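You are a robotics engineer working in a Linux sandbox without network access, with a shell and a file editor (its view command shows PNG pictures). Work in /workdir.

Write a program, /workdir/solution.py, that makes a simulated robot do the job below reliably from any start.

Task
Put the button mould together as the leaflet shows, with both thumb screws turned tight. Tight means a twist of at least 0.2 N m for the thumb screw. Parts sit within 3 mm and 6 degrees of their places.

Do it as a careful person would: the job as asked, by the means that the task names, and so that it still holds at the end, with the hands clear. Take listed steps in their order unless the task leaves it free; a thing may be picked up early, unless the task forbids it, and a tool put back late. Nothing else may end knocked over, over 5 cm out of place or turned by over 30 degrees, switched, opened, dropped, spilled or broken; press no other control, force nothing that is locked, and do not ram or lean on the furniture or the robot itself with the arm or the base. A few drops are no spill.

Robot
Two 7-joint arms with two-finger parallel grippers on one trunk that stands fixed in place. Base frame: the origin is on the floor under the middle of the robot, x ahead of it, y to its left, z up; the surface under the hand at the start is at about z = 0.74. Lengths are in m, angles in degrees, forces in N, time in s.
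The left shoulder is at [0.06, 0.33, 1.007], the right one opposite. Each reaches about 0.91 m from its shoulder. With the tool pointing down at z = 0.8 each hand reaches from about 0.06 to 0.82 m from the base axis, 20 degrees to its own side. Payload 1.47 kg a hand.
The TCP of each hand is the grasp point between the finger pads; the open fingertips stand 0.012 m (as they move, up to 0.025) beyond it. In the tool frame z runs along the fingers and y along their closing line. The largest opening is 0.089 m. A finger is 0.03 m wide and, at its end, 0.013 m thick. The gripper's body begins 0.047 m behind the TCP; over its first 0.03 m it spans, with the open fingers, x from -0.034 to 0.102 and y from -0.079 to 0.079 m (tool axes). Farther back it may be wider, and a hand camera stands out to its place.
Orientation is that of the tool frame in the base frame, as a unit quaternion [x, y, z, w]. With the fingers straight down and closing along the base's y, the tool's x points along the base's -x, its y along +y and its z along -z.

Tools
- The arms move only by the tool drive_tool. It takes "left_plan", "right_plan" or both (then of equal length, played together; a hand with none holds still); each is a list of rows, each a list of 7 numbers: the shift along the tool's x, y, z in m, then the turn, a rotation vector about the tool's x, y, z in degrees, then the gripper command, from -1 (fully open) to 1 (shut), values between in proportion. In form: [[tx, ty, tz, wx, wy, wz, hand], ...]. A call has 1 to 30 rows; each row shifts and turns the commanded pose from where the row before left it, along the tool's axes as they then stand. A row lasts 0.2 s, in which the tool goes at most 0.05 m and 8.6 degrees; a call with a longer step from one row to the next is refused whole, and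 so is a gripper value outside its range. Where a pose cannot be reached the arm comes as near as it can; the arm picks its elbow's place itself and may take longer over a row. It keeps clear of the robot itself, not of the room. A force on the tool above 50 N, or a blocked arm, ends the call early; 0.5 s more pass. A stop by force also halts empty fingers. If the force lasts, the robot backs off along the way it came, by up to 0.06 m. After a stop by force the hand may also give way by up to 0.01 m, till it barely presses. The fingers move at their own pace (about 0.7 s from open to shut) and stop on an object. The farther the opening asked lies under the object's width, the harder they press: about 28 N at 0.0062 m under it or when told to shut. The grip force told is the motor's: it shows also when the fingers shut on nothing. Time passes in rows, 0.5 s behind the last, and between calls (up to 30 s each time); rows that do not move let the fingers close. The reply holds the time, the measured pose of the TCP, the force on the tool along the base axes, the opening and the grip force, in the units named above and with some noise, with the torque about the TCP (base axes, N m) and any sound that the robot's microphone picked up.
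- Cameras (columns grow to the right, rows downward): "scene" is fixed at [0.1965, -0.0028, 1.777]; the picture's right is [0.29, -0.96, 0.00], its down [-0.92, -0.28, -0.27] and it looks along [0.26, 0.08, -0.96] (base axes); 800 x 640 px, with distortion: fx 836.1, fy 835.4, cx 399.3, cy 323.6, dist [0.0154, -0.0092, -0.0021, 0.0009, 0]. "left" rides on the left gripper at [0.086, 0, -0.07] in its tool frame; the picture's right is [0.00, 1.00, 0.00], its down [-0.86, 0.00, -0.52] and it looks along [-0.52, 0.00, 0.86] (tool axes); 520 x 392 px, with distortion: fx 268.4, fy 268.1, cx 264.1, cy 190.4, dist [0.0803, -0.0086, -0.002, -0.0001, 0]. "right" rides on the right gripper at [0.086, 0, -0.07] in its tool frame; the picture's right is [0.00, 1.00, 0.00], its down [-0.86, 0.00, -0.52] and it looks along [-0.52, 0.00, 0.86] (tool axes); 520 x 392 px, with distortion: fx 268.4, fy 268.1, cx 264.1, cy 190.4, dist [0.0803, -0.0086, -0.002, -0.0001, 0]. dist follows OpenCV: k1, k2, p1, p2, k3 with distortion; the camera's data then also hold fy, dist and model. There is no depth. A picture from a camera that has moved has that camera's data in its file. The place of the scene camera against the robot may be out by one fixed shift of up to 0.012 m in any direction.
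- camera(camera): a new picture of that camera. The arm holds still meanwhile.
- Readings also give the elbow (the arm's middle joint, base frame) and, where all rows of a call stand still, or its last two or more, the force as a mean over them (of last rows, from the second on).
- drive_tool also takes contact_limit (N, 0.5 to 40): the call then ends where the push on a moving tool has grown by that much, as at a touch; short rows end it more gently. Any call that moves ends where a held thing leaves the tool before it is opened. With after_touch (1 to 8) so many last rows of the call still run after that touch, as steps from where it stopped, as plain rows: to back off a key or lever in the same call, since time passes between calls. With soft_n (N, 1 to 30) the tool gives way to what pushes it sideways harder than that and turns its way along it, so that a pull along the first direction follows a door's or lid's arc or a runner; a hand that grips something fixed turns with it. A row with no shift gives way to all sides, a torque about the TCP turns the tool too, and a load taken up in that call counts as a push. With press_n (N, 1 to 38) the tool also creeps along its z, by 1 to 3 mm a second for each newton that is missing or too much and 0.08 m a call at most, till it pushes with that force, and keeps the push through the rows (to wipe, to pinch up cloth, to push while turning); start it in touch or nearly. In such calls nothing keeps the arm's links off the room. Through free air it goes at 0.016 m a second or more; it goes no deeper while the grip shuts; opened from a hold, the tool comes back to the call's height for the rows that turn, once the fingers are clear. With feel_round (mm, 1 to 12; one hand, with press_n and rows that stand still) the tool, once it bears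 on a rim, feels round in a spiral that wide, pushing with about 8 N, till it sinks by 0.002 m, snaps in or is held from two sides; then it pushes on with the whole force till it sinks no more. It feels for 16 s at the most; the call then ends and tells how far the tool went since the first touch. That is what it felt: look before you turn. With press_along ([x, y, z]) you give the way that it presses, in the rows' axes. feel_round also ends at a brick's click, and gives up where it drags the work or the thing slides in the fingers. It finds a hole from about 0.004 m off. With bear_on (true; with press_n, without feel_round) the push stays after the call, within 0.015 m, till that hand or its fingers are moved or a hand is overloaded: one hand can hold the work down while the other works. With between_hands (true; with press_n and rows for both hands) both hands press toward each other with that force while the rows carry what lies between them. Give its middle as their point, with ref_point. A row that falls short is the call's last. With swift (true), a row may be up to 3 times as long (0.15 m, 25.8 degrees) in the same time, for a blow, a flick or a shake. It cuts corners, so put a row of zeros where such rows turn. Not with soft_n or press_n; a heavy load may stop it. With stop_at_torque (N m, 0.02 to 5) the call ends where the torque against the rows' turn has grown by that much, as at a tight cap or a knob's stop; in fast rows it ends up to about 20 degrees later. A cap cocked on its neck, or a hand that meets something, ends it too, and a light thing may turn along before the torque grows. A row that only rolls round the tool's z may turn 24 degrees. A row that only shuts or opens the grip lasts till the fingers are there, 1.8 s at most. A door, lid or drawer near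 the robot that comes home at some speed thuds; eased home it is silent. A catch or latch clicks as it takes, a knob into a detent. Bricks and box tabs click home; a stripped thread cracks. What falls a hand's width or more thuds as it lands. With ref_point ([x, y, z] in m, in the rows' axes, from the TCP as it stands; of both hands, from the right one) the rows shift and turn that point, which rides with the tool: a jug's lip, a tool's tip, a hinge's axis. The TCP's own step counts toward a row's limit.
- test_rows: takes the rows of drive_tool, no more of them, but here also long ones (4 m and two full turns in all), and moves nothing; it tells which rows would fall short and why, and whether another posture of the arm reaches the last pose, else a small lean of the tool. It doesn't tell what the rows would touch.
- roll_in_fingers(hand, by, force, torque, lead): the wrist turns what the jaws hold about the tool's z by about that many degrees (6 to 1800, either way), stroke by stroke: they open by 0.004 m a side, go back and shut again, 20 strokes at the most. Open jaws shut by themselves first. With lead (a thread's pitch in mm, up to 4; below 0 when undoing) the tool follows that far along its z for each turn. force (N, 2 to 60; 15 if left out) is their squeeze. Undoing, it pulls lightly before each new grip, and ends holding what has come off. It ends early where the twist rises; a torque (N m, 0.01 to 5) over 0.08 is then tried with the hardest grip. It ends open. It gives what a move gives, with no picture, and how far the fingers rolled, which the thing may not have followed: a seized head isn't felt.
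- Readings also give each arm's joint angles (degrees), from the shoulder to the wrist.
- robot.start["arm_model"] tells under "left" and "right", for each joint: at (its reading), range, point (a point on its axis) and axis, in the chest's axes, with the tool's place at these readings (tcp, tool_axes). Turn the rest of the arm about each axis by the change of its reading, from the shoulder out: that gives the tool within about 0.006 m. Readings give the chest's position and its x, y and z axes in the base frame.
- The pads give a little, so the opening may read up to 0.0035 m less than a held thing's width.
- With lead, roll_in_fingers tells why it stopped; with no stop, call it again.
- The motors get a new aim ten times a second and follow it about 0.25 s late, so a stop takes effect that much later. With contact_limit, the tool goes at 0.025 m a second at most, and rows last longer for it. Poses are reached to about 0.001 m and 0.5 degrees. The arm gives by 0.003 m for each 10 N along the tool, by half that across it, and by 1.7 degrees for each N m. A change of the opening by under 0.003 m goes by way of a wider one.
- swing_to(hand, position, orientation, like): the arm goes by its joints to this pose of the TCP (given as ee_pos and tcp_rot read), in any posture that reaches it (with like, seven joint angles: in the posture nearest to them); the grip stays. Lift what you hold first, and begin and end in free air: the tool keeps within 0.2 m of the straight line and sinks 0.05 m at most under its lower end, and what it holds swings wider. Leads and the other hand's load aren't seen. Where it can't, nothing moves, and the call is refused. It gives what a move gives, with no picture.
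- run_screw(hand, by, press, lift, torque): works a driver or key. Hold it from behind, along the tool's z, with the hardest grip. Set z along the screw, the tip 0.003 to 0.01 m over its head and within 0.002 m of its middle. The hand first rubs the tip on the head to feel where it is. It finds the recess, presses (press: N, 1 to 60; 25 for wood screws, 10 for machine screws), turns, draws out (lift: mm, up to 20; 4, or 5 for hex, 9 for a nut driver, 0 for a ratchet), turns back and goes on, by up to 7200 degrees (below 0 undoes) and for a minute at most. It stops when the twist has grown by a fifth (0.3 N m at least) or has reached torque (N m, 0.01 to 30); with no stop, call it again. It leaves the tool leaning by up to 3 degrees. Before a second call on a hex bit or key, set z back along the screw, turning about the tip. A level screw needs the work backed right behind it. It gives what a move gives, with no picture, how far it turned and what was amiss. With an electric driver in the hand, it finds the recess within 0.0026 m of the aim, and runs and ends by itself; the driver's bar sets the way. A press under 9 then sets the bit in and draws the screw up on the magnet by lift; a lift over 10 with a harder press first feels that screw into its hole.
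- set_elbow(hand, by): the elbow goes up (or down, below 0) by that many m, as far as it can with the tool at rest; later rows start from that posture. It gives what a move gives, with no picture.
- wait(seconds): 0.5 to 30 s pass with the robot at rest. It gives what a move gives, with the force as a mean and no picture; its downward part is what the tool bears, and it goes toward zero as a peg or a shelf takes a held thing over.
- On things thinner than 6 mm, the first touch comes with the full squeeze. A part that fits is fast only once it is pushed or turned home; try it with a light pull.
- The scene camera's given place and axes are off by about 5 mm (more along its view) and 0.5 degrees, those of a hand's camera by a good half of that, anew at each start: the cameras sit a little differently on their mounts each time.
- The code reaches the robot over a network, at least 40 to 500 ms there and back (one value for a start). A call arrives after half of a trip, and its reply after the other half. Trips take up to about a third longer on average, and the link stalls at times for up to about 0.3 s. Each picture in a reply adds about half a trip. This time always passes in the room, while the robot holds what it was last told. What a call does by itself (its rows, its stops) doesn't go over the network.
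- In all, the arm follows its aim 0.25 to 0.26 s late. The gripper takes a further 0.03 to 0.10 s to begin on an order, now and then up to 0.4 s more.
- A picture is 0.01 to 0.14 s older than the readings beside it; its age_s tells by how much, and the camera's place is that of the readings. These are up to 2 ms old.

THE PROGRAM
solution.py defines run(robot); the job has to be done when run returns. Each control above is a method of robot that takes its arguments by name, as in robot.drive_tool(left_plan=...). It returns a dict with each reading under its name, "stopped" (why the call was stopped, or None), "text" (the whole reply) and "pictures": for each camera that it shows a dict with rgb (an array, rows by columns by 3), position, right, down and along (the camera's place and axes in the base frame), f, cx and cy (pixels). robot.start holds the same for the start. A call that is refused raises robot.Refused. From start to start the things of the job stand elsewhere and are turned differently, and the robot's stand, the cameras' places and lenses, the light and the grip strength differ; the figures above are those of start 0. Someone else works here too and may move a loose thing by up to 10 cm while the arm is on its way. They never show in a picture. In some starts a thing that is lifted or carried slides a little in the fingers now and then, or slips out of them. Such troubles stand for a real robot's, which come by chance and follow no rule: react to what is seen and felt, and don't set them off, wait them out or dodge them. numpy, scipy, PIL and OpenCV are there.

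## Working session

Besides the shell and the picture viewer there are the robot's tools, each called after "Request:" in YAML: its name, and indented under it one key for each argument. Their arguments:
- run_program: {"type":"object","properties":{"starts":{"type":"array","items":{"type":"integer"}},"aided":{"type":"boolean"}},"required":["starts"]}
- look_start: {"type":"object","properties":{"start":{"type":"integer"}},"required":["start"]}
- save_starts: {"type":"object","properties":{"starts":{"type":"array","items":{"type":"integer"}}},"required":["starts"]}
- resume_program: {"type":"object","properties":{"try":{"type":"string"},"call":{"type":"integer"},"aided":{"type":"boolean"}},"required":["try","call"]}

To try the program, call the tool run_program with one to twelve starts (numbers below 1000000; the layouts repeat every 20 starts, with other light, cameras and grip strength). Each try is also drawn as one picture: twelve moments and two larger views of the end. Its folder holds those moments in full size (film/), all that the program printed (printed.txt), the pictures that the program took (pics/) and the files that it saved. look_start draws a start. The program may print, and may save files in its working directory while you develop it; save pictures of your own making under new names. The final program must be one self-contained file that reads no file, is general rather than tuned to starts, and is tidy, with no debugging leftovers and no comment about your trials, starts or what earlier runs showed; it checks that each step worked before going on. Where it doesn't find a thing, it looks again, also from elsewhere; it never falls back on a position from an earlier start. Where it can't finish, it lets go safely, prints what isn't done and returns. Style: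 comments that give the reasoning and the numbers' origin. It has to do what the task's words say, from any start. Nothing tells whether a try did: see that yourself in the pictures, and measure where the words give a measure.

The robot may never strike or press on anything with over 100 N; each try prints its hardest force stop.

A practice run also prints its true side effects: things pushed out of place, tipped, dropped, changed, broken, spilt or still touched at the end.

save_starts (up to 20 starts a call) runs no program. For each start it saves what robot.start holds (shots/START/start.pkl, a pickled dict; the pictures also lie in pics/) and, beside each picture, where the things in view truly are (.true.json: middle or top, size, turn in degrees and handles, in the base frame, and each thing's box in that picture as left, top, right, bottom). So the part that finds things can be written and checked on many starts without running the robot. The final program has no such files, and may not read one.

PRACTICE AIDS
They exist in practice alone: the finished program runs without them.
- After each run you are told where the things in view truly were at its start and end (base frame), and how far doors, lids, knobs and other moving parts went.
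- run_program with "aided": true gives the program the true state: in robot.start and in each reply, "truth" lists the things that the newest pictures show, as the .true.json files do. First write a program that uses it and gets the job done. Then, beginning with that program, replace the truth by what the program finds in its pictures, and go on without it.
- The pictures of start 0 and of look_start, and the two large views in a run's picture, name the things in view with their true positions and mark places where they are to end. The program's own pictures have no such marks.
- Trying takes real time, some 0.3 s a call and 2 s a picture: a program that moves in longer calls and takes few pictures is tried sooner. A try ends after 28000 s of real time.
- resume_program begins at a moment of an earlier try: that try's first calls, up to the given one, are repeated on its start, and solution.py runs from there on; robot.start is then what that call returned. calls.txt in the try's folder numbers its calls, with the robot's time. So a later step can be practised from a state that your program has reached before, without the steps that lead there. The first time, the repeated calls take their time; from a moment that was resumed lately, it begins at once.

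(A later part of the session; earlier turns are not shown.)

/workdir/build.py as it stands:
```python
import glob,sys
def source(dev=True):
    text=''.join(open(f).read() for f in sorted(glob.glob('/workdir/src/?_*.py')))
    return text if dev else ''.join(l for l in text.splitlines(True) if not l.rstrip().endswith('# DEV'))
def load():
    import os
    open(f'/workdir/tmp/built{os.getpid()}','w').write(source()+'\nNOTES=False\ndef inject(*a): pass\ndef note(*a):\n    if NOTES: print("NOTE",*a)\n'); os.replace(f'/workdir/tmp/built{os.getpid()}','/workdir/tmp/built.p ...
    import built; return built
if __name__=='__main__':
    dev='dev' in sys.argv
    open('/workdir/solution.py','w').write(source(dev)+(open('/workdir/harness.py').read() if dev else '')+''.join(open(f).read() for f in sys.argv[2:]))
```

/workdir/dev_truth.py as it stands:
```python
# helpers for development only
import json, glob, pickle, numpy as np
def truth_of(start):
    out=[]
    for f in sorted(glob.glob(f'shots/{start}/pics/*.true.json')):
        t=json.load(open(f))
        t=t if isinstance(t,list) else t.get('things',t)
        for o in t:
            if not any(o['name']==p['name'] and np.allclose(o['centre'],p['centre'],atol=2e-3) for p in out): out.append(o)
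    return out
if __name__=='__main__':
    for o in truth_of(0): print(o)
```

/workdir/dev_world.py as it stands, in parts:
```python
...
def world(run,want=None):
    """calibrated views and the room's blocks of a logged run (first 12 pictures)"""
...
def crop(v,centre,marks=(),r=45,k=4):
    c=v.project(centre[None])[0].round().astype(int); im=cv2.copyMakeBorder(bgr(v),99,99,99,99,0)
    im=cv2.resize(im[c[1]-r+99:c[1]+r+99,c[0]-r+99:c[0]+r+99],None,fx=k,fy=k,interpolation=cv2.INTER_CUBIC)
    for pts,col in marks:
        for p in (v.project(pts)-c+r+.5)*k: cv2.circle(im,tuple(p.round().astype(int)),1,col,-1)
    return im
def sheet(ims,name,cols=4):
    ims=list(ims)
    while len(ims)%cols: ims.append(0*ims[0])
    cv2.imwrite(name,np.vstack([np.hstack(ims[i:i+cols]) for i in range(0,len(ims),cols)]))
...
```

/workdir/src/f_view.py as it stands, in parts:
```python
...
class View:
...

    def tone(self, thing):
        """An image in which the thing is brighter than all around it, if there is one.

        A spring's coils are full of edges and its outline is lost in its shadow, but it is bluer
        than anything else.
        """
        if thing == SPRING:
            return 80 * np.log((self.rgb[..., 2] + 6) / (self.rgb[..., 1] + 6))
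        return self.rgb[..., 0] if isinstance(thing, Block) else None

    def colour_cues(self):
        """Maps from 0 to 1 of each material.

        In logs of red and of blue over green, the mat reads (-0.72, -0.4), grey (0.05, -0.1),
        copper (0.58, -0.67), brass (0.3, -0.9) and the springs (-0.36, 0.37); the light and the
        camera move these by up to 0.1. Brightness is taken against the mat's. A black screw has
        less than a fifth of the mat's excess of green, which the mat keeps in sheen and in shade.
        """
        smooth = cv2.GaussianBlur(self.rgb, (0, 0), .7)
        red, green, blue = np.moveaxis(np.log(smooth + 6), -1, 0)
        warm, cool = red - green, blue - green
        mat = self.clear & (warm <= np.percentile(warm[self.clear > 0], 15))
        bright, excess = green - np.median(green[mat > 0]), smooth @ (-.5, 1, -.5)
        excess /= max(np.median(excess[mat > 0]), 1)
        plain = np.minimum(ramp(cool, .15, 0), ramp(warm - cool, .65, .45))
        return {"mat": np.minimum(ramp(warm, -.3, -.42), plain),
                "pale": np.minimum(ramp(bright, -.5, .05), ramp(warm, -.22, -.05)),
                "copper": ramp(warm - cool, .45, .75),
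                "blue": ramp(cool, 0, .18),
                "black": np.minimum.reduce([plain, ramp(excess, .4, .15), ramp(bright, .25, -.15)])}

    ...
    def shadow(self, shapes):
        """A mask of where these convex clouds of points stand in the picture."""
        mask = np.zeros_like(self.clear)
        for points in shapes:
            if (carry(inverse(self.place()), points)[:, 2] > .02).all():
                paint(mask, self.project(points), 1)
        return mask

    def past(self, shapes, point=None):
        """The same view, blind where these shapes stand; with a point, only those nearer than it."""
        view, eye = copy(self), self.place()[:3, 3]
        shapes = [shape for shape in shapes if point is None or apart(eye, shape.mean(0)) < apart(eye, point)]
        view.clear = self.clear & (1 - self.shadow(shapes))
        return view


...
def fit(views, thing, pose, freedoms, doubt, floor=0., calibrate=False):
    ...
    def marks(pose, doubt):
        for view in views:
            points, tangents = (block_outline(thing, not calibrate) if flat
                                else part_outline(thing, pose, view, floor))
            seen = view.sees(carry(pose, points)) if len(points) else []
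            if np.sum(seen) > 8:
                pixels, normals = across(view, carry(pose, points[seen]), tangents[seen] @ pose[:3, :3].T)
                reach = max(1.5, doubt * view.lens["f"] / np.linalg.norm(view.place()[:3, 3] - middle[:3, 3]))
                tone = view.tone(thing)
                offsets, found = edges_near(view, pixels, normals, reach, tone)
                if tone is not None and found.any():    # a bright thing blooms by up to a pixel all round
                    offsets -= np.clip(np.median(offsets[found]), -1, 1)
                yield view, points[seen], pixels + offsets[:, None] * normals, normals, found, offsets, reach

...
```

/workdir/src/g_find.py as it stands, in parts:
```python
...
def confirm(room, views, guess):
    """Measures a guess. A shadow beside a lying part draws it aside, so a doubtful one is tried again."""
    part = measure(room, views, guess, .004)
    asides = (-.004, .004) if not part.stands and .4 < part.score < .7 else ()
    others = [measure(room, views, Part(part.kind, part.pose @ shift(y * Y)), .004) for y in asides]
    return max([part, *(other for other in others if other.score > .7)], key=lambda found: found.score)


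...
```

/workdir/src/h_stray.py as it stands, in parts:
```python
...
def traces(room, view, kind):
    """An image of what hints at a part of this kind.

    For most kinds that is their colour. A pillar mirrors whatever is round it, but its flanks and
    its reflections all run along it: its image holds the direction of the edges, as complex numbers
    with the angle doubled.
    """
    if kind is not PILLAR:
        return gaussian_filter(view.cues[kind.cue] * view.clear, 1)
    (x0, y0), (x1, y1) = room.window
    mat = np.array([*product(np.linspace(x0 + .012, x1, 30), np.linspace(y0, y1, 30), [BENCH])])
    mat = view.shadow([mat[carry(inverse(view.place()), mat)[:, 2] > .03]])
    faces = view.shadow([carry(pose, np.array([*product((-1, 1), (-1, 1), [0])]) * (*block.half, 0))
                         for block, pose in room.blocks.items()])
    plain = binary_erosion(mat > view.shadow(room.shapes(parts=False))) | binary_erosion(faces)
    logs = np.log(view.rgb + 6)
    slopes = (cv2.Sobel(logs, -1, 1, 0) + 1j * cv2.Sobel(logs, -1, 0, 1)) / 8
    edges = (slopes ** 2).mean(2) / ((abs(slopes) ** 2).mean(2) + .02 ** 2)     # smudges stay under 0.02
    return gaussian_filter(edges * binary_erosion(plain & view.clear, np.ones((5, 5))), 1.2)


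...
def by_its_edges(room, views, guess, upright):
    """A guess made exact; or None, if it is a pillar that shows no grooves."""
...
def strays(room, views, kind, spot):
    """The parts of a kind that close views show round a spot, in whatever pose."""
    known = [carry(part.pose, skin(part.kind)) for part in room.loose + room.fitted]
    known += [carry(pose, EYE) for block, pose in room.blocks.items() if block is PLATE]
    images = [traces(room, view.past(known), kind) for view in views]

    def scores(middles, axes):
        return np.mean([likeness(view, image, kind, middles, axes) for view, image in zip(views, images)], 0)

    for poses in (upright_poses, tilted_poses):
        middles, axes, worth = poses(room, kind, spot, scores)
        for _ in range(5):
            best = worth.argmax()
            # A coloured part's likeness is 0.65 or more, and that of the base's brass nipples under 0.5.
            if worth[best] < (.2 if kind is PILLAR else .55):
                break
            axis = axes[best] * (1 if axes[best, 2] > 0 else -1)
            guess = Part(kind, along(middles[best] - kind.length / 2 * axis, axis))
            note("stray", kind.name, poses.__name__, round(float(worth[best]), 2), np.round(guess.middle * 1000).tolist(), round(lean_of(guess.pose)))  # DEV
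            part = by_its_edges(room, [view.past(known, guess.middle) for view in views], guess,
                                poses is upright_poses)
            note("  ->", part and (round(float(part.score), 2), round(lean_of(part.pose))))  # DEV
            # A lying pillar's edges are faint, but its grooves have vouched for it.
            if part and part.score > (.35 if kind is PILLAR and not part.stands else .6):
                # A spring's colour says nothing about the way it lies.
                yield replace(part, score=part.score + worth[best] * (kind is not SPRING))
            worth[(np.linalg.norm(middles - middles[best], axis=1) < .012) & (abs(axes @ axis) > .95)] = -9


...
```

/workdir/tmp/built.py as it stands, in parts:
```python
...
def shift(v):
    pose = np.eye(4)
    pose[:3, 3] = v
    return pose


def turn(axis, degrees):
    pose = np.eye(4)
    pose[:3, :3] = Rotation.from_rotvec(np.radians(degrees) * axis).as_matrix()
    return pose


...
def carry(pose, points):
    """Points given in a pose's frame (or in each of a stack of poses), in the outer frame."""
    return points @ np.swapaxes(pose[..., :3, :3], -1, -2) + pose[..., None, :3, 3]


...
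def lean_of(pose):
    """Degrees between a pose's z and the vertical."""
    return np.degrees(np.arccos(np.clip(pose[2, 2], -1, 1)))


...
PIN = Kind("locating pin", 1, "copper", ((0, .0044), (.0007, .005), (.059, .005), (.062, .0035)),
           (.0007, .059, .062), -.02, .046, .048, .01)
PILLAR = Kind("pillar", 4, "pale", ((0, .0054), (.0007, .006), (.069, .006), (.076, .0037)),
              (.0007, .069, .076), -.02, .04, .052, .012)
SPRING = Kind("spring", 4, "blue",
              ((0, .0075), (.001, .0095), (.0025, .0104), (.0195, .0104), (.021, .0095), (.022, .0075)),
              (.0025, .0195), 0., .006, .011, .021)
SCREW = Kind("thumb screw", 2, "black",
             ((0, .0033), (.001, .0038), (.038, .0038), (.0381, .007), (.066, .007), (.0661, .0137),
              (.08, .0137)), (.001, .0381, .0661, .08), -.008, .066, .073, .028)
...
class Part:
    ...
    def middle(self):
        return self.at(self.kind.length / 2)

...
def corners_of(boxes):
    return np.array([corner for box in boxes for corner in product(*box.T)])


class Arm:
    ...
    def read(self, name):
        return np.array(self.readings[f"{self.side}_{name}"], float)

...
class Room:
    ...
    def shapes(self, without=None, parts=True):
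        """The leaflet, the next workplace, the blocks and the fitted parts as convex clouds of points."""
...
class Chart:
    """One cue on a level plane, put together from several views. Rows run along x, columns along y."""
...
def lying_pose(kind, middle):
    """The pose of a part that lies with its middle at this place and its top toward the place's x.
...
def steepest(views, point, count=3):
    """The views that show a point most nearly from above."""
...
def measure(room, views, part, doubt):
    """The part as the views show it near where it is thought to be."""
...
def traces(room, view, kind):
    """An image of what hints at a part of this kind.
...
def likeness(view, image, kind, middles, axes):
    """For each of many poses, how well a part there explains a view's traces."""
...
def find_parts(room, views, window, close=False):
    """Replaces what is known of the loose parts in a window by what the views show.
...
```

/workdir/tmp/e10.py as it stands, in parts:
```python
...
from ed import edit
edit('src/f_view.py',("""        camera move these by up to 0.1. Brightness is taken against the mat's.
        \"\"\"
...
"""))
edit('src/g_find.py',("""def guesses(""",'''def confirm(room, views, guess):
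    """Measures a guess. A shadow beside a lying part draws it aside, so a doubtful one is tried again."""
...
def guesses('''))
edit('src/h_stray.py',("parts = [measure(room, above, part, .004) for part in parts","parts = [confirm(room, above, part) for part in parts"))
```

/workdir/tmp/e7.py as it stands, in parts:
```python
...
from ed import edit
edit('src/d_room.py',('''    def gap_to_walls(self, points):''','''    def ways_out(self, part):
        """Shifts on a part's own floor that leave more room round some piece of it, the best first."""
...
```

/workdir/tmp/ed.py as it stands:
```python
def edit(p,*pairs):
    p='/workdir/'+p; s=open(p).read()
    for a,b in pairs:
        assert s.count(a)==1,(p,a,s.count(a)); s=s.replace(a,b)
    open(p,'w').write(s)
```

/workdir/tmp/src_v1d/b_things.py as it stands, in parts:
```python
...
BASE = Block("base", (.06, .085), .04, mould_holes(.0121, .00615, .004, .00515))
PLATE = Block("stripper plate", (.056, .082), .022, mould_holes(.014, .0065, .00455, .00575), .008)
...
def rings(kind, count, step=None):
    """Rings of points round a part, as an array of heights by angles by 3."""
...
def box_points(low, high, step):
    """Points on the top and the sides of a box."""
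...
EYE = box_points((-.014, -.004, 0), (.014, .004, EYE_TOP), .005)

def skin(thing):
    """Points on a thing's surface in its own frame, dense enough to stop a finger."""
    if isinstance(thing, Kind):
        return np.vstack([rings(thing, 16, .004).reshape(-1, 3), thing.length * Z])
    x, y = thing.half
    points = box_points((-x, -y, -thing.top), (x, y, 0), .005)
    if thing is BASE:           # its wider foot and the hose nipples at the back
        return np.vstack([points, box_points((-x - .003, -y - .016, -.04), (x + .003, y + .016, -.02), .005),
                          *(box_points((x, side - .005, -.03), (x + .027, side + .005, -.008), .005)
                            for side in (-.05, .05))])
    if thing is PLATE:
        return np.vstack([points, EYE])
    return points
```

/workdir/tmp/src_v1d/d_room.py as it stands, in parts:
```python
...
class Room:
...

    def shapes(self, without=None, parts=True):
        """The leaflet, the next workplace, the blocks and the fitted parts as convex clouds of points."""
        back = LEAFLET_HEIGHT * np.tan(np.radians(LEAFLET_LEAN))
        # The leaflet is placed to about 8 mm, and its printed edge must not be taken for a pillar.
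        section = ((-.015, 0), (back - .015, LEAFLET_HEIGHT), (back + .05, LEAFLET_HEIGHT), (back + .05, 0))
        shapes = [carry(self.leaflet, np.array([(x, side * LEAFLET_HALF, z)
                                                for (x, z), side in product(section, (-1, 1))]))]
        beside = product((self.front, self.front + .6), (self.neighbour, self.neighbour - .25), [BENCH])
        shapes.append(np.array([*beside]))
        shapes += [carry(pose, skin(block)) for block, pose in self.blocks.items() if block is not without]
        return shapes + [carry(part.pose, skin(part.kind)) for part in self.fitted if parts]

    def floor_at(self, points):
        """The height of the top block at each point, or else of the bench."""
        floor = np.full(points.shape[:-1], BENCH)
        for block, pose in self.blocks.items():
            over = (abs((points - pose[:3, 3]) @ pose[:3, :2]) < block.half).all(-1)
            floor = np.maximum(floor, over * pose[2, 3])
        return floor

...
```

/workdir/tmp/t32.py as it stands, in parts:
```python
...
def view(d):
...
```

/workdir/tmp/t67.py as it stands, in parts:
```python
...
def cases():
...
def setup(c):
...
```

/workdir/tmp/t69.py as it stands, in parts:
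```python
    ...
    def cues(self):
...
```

View /workdir/tmp/m.png

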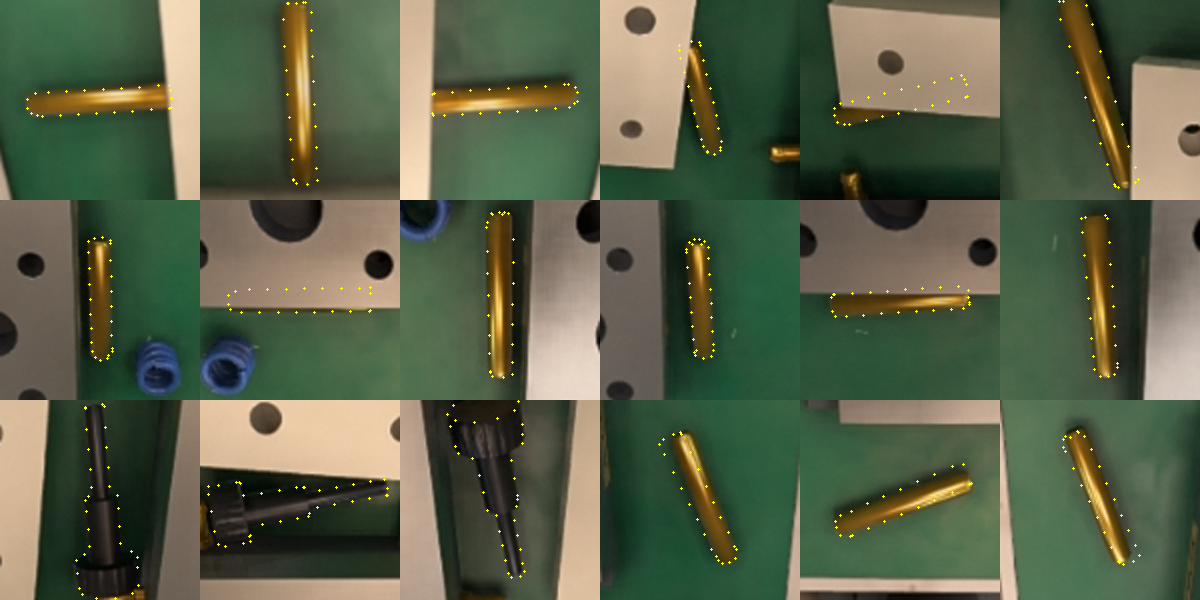

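```bash
cd /workdir; cat > tmp/e11.py <<'E'
import sys; sys.path.insert(0,'/workdir/tmp')
from ed import edit
edit('src/f_view.py',('''    def tone(self, thing):''','''    def tone(self, thing, lying):'''),
('''        than anything else.
        """
        if thing == SPRING:
            return 80 * np.log((self.rgb[..., 2] + 6) / (self.rgb[..., 1] + 6))
        return self.rgb[..., 0] if isinstance(thing, Block) else None
''','''        than anything else. On a lying pin, the highlight is a stronger edge than the outline.
        """
        red, green, blue = np.moveaxis(self.rgb, -1, 0)
        if thing == SPRING:
            return 80 * np.log((blue + 6) / (green + 6))
        if thing == PIN and lying:
            return 40 * np.log((red + 6) / (blue + 6))
        return red if isinstance(thing, Block) else None
'''),
("tone = view.tone(thing)","tone = view.tone(thing, lean_of(pose) > 25)"))
edit('src/d_room.py',('''    def floor_at(self, points):''','''    def boxes(self, taller_than=0.):
        """The corners of the blocks, without what sticks out of them."""
        return [carry(pose, corners_of(np.array([[(*block.half, 0), -np.append(block.half, block.top)]])))
                for block, pose in self.blocks.items() if pose[2, 3] > taller_than]

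    def floor_at(self, points):'''))
edit('src/h_stray.py',('''            part = by_its_edges(room, [view.past(known, guess.middle) for view in views], guess,
                                poses is upright_poses)
''','''            before = known + room.boxes(taller_than=guess.middle[2] + .005)
            part = by_its_edges(room, [view.past(before, guess.middle) for view in views], guess,
                                poses is upright_poses)
'''),
('''    if kind is not PILLAR:
        return gaussian_filter(view.cues[kind.cue] * view.clear, 1)
''','''    faces = view.shadow([corners[::2] for corners in room.boxes()])
    if kind is not PILLAR:
        sides = (view.shadow(room.boxes()) > faces) & (kind is SCREW)       # they are as dark as a screw
        return gaussian_filter(view.cues[kind.cue] * (view.clear > sides), 1)
'''),
('''    faces = view.shadow([carry(pose, np.array([*product((-1, 1), (-1, 1), [0])]) * (*block.half, 0))
                         for block, pose in room.blocks.items()])
''',''))
E
python3 tmp/e11.py; ulimit -v 3000000; export OMP_NUM_THREADS=1;  (timeout 550 python3 tmp/t67.py 0 2 > tmp/o0.txt & timeout 550 python3 tmp/t67.py 1 2 > tmp/o1.txt; wait); sort tmp/o0.txt tmp/o1.txt > tmp/after.txt; diff tmp/before.txt tmp/after.txt | grep '^[<>]' | sort -k2,3 -s
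```

```text
< 021_start106 312 crew 0.8mm 81/81 s1.66 
> 021_start106 312 crew 0.8mm 82/81 s1.66 
< 022_start201 209  pin 0.3mm 90/90 s1.75 
> 022_start201 209  pin 1.0mm 90/90 s1.66 
< 024_start201 249  pin MISSED 
> 024_start201 249  pin 0.7mm 90/90 s1.62 
< 024_start201 464  pin 0.1mm 90/90 s1.41 
> 024_start201 464  pin 0.4mm 90/90 s1.49 
< 024_start217 251  pin MISSED 
> 024_start217 251  pin 0.6mm 90/90 s1.57 
< 025_start200 148  pin 14.1mm 131/90 s1.28 
> 025_start200 148  pin 1.4mm 90/90 s1.55 
< 025_start213 182  pin MISSED 
> 025_start213 182  pin 0.7mm 90/90 s1.66 
< 025_start215 234  pin 4.9mm 97/90 s1.59 
> 025_start215 234  pin 0.8mm 90/90 s1.81 
< 025_start215 305  pin 0.3mm 90/90 s1.70 
> 025_start215 305  pin 0.4mm 90/90 s1.89 
< 026_start200 105  pin 0.5mm 90/90 s1.64 
> 026_start200 105  pin 0.2mm 90/90 s1.87 
< 026_start213 150  pin MISSED 
> 026_start213 150  pin 0.8mm 90/90 s1.68 
< 026_start215 170  pin 0.7mm 90/90 s1.65 
> 026_start215 170  pin 1.1mm 90/90 s1.89 
< 026_start215 211  pin 10.6mm 120/90 s1.47 
> 026_start215 211  pin 0.5mm 90/90 s1.62 
```

```bash
cd /workdir; grep "NOTE stock" runs/026_start200/trace.txt | sed 's/.*}//' | tr '\n' ' '; cat > tmp/t74.py <<'E'
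import sys; sys.path.insert(0,'/workdir'); sys.path.insert(0,'/workdir/tmp')
from t67 import *
ims=[]; B.NOTES=True
for c in cases():
    if (c['run'],c['views'][0]['n']) not in [('026_start200',148),('025_start215',99)]: continue
    room,views=setup(c); o=c['screws'][0]; kind=SCREW; spot=c['spot'][:2]
    best=max((measure(room,views,Part(kind,lying_pose(kind,shift(o['centre'])@turn(Z,yaw))),.002) for yaw in range(0,360,10)),key=lambda p:p.score)
    I=[traces(room,v,kind) for v in views]
    print([likeness(v,i,kind,best.middle[None],best.pose[None,:3,2]).round(2) for v,i in zip(views,I)])
    ims+=[crop(v,best.middle,r=60,k=1.5) for v in views]
    for v,i in zip(views,I):
        w=B.copy(v); w.rgb=np.dstack([i*255]*3); ims.append(crop(w,best.middle,r=60,k=1.5))
sheet(ims,'tmp/m.png',6)
E
ulimit -v 3000000; export OMP_NUM_THREADS=1; timeout 400 python3 tmp/t74.py
```

```text
 [0, 0, 0, 0, 0]  [0, 0, 0, 0, 0]  [0, 0, 0, 0, 0]  [0, 1, 0, 0, 1]  [1, 1, 0, 0, 1]  [0, 1, 0, 0, 1]  [1, 1, 0, 0, 1] [array([0.19]), array([0.02]), array([0.03])]
[array([0.82]), array([0.55]), array([0.13])]
```

View /workdir/tmp/m.png

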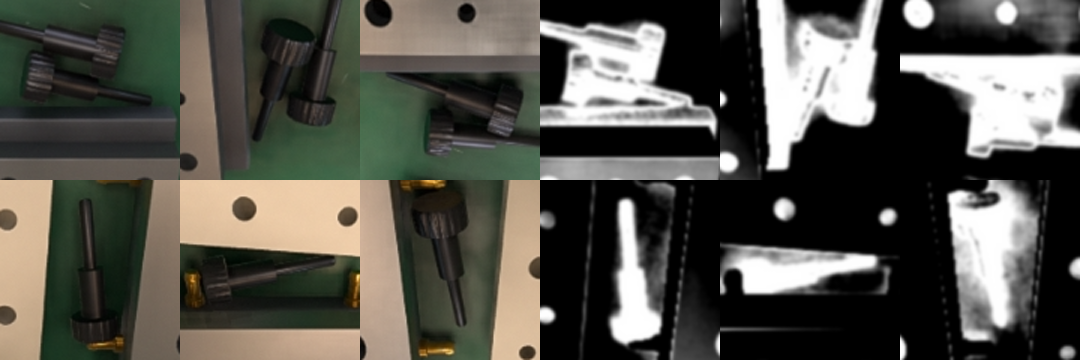

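```bash
cd /workdir; cat > tmp/e12.py <<'E'
import sys; sys.path.insert(0,'/workdir/tmp')
from ed import edit
edit('src/f_view.py',("excess /= max(np.median(excess[mat > 0]), 1)","excess /= max(np.median(excess[mat > 0]), 1) * np.exp(bright.clip(-1, 0))"),
("less than a fifth of the mat's excess of green, which the mat keeps in sheen and in shade.","less than a fifth of the mat's excess of green, which falls in shade but not in a sheen."))
E
python3 tmp/e12.py;ulimit -v 3000000; export OMP_NUM_THREADS=1; timeout 400 python3 tmp/t74.py
```

```text
[array([0.52]), array([0.21]), array([0.23])]
[array([0.77]), array([0.77]), array([0.3])]
```

View /workdir/tmp/m.png

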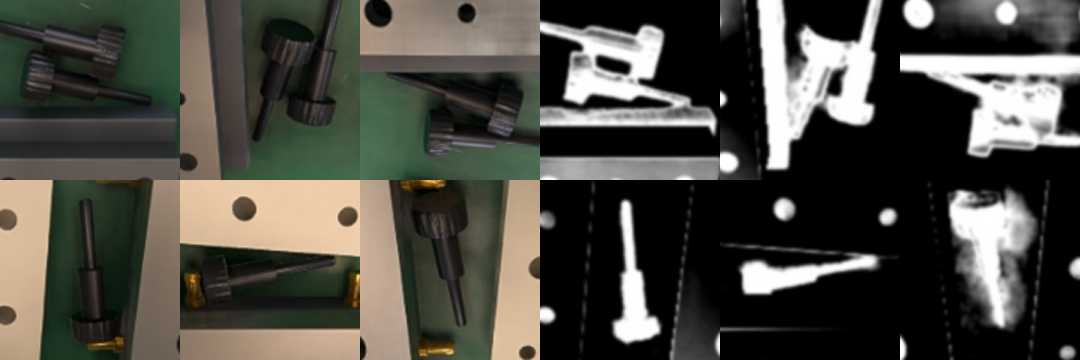

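```bash
cd /workdir; ulimit -v 1900000; export OMP_NUM_THREADS=1;  (timeout 300 python3 tmp/t67.py 0 2 > tmp/o0.txt & timeout 300 python3 tmp/t67.py 1 2 > tmp/o1.txt; wait); sort tmp/o0.txt tmp/o1.txt > tmp/after2.txt; grep -E "crew|MISS|FALSE" tmp/after2.txt; wc -l tmp/after2.txt
cat > tmp/t75.py <<'E'
import sys; sys.path.insert(0,'/workdir')
from dev_world import *
import built as B
for run,lo,hi in (('026_start200',108,147),('024_start213',560,582),('024_start215',500,523),('025_start215',100,130)):
    room,V=world(run,lambda n,arm:lo<n<hi and arm.pose[2,3]>1.); far=[v for v in V[12:]][:6]
    B.KINDS=(SCREW,); find_parts(room,far,room.window)
    T={tuple(np.round(np.array(o['centre'])*1000)) for v in far for o in v.truth if o['name']=='thumb screw'}
    print(run,len(far),[(np.round(p.middle*1000).tolist(),round(float(p.score),2)) for p in room.loose],[list(map(int,t)) for t in T]); del room,V,far
E
timeout 250 python3 tmp/t75.py
```

```text
021_start106 312 crew 0.7mm 81/81 s0.84 
022_start200 391 crew 0.9mm 81/81 s0.80 
022_start200 501 crew 1.1mm 81/81 s0.78 
022_start207 523 crew 0.9mm 81/81 s0.79 
022_start209 71 crew 1.2mm 81/81 s0.82 
024_start201 773 crew 0.4mm 81/81 s0.74 
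024_start213 582 crew 0.9mm 81/81 s0.84 
024_start215 523 crew 0.6mm 81/81 s0.90 
025_start200 75 crew 0.5mm 81/81 s1.60 
025_start213 75 crew 0.7mm 81/81 s0.80 
025_start215 99 crew 0.8mm 81/81 s0.81 crew 0.7mm 81/81 s0.79 
026_start200 148 crew 0.5mm 82/81 s1.48 
026_start200 65 crew 0.7mm 81/81 s0.81 
026_start213 108 crew 0.9mm 81/81 s0.85 
026_start213 75 crew 1.1mm 81/81 s0.85 
026_start215 97 crew 0.9mm 81/81 s0.79 
46 tmp/after2.txt
026_start200 6 [([352.0, 174.0, 750.0], 0.84)] [[522, -8, 750], [351, 174, 750]]
024_start213 6 [([439.0, -126.0, 750.0], 0.83)] [[440, -126, 750], [440, 56, 819]]
024_start215 6 [] [[631, -83, 750], [540, 56, 819]]
025_start215 6 [([556.0, -154.0, 750.0], 0.82)] [[532, -125, 750], [555, -154, 750]]
```

```bash
cd /workdir; awk '/^#5[0-2][0-9] /{f=1} /^#54/{f=0} f' runs/024_start215/trace.txt | grep -E "NOTE (thumb|stock)" | cut -c1-260 | head -5; cat > tmp/t76.py <<'E'
import sys; sys.path.insert(0,'/workdir')
from dev_world import *
import built as B
ims=[]
for run,lo,hi,c in (('026_start200',108,147,(.522,-.008,.75)),('024_start215',500,523,(.631,-.083,.75))):
    room,V=world(run,lambda n,arm:lo<n<hi and arm.pose[2,3]>1.); far=[v for v in V[12:]][:6]; c=np.array(c)
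    B.KINDS=(SCREW,); B.NOTES=True; find_parts(room,far,room.window)
    best=max((measure(room,steepest(far,c),Part(SCREW,lying_pose(SCREW,shift(c)@turn(Z,yaw))),.002) for yaw in range(0,360,10)),key=lambda p:p.score); print(best.score)
    ims+=[crop(v,c,r=30,k=4) for v in steepest(far,c)]
    ch=Chart(far,'black',.014,(c[:2]-.08,c[:2]+.08),.002,room.shapes()); ims.append(cv2.resize((np.dstack([ch.values]*3)*255).astype(np.uint8)[::-1,::-1],(240,240),interpolation=cv2.INTER_NEAREST))
sheet(ims,'tmp/m.png',4)
E
ulimit -v 3000000; export OMP_NUM_THREADS=1; timeout 300 python3 tmp/t76.py | cut -c1-300
```

```text
NOTE thumb screw (False,) [([352.0, 174.0], 0.84), ([350.0, 172.0], 0.33), ([327.0, 148.0], 0.32), ([324.0, 146.0], 0.3), ([533.0, -4.0], 0.51), ([534.0, -3.0], 0.39), ([305.0, 166.0], 0.34), ([305.0, 169.0], 0.17), ([339.0, 126.0], 0.23), ([341.0, 126.0], 0.16), ([362.0, 145.0], 0.2), ([359.0, 142.
0.675
NOTE thumb screw (False,) [([629.0, -88.0], 0.58), ([627.0, -87.0], 0.35), ([650.0, -50.0], 0.37), ([649.0, -51.0], 0.35), ([622.0, -36.0], 0.29), ([623.0, -38.0], 0.25), ([671.0, -70.0], 0.29), ([669.0, -72.0], 0.2), ([652.0, -23.0], 0.37), ([651.0, -26.0], 0.26), ([615.0, -113.0], 0.25), ([616.0, 
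0.7675675675675676
```

View /workdir/tmp/m.png

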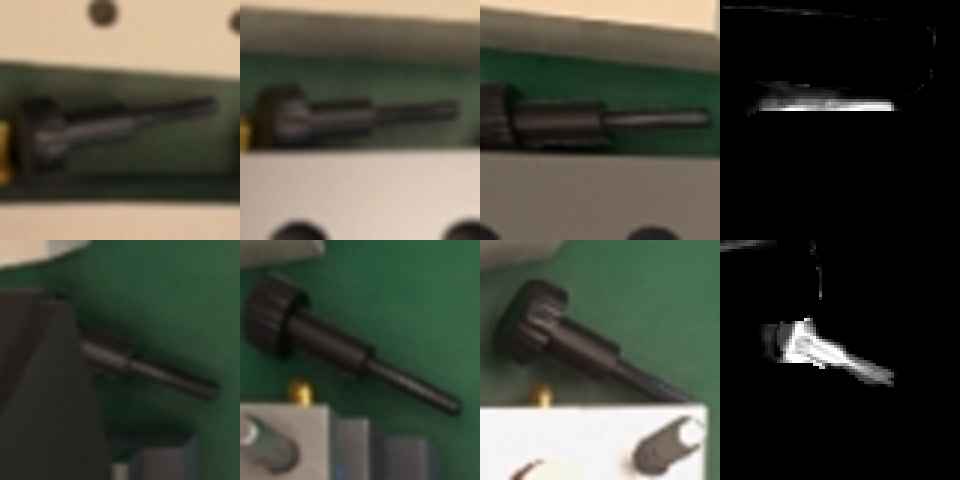

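```bash
cd /workdir; grep -n "shapes(" src/*.py | cut -c1-170; cat > tmp/e13.py <<'E'
import sys; sys.path.insert(0,'/workdir/tmp')
from ed import edit
s=open('/workdir/src/b_things.py').read()
i=s.index('def skin(thing):')
s=s[:i]+'''def pieces(block):
    """A block as convex clouds of points in its own frame."""
    x, y = block.half
    boxes = [((-x, -y, -block.top), (x, y, 0))]
    if block is BASE:           # its wider foot and the hose nipples at the back
        boxes += [((-x - .003, -y - .016, -.04), (x + .003, y + .016, -.02)),
                  *(((x, side - .005, -.03), (x + .027, side + .005, -.008)) for side in (-.05, .05))]
    return [box_points(*box, .005) for box in boxes] + [EYE] * (block is PLATE)


def skin(thing):
    """Points on a thing's surface in its own frame, dense enough to stop a finger."""
    if isinstance(thing, Block):
        return np.vstack(pieces(thing))
    return np.vstack([rings(thing, 16, .004).reshape(-1, 3), thing.length * Z])
'''
open('/workdir/src/b_things.py','w').write(s)
edit('src/d_room.py',('''    def boxes(self, taller_than=0.):
        """The corners of the blocks, without what sticks out of them."""
        return [carry(pose, corners_of(np.array([[(*block.half, 0), -np.append(block.half, block.top)]])))
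                for block, pose in self.blocks.items() if pose[2, 3] > taller_than]

''',''),
('''    def shapes(self, without=None, parts=True):
        """The leaflet, the next workplace, the blocks and the fitted parts as convex clouds of points."""
''','''    def solids(self):
        """The blocks as convex clouds of points."""
        return [carry(pose, piece) for block, pose in self.blocks.items() for piece in pieces(block)]

    def shapes(self, parts=True):
        """The leaflet, the next workplace, the blocks and the fitted parts as convex clouds of points."""
'''),
('''        shapes.append(np.array([*beside]))
        shapes += [carry(pose, skin(block)) for block, pose in self.blocks.items() if block is not without]
''','''        shapes += [np.array([*beside]), *self.solids()]
'''))
edit('src/h_stray.py',("before = known + room.boxes(taller_than=guess.middle[2] + .005)","before = known + [solid for solid in room.solids() if solid[:, 2].max() > guess.middle[2] + .005]"),
('''    faces = view.shadow([corners[::2] for corners in room.boxes()])
''','''    faces = view.shadow([carry(pose, np.array([*product((-1, 1), (-1, 1), [0])]) * (*block.half, 0))
                         for block, pose in room.blocks.items()])
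'''),("view.shadow(room.boxes()) > faces","view.shadow(room.solids()) > faces"))
edit('src/g_find.py',('''    asides = (-.004, .004) if not part.stands and .4 < part.score < .7 else ()
    others = [measure(room, views, Part(part.kind, part.pose @ shift(y * Y)), .004) for y in asides]
''','''    ways = (Y, -Y, Z, -Z) if not part.stands and .4 < part.score < .7 else ()
    others = [measure(room, views, Part(part.kind, part.pose @ shift(.004 * way)), .004) for way in ways]
'''))
E
python3 tmp/e13.py; ulimit -v 3000000; export OMP_NUM_THREADS=1; timeout 250 python3 tmp/t75.py
```

```text
src/d_room.py:31:    def shapes(self, without=None, parts=True):
src/f_view.py:223:def part_shapes(kind, pose):
src/f_view.py:253:    beside = view.sample(view.shadow(part_shapes(kind, pose)), pixels + 1.6 * np.array([normals, -normals]))
src/g_find.py:38:    chart = Chart(views, "pale", block.top, room.window, .002, room.shapes(parts=False))
src/g_find.py:81:    hidden = [shape for shape in room.shapes() if not BENCH < shape[:, 2].max() < BENCH + height]
src/h_stray.py:46:    plain = binary_erosion(mat > view.shadow(room.shapes(parts=False))) | binary_erosion(faces)
026_start200 6 [([352.0, 174.0, 750.0], 0.84), ([522.0, -8.0, 750.0], 0.68)] [[522, -8, 750], [351, 174, 750]]
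024_start213 6 [([439.0, -126.0, 750.0], 0.83)] [[440, -126, 750], [440, 56, 819]]
024_start215 6 [([631.0, -84.0, 750.0], 0.76)] [[631, -83, 750], [540, 56, 819]]
025_start215 6 [([556.0, -154.0, 750.0], 0.82)] [[532, -125, 750], [555, -154, 750]]
```

```bash
cd /workdir; ulimit -v 1900000; export OMP_NUM_THREADS=1; R=$(ls runs/017_*/log.pkl runs/02[1245]_*/log.pkl | cut -d/ -f2); A=$(echo "$R" | awk 'NR%2'); C=$(echo "$R" | awk 'NR%2==0'); ( (python3 tmp/t71.py $A > tmp/p0.txt 2>&1; python3 tmp/t67.py 0 2 > tmp/o0.txt 2>&1) & (python3 tmp/t71.py $C > tmp/p1.txt 2>&1; python3 tmp/t67.py 1 2 > tmp/o1.txt 2>&1); wait); cat tmp/p0.txt tmp/p1.txt | cut -d' ' -f3-7 | sort | uniq -c; cat tmp/p0.txt tmp/p1.txt | awk '{print $NF}' | sort -n | tail -2; sort tmp/o0.txt tmp/o1.txt > tmp/after3.txt; wc -l tmp/after3.txt; grep -E "MISS|FALSE|Error" tmp/after3.txt; grep -oE "[a-z]+ [0-9.]+mm" tmp/after3.txt | sort -k2 -n | tail -4
```

```text
Still running in the background as job /tmp/bash_jobs.1000/04f17fb22acf (pid 5565).
```

```bash
cat /tmp/bash_jobs.1000/04f17fb22acf/stdout /tmp/bash_jobs.1000/04f17fb22acf/stderr
```

```text
     31 [0, 0, 0, 0, 0]
50s
51s
49 tmp/after3.txt
pin 1.1mm
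crew 1.2mm
ring 1.2mm
pin 1.4mm
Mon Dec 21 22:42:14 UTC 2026
```

```bash
cd /workdir; cp -r src tmp/src_v1e; python3 build.py; awk 'length>110{print FILENAME": "FNR": "length}' solution.py; python3 build.py dev tmp/inject3.py; python3 -c "import ast;ast.parse(open('solution.py').read())"; rm -f runs/017_*/log.pkl.bak
```

```text
(no output)
```

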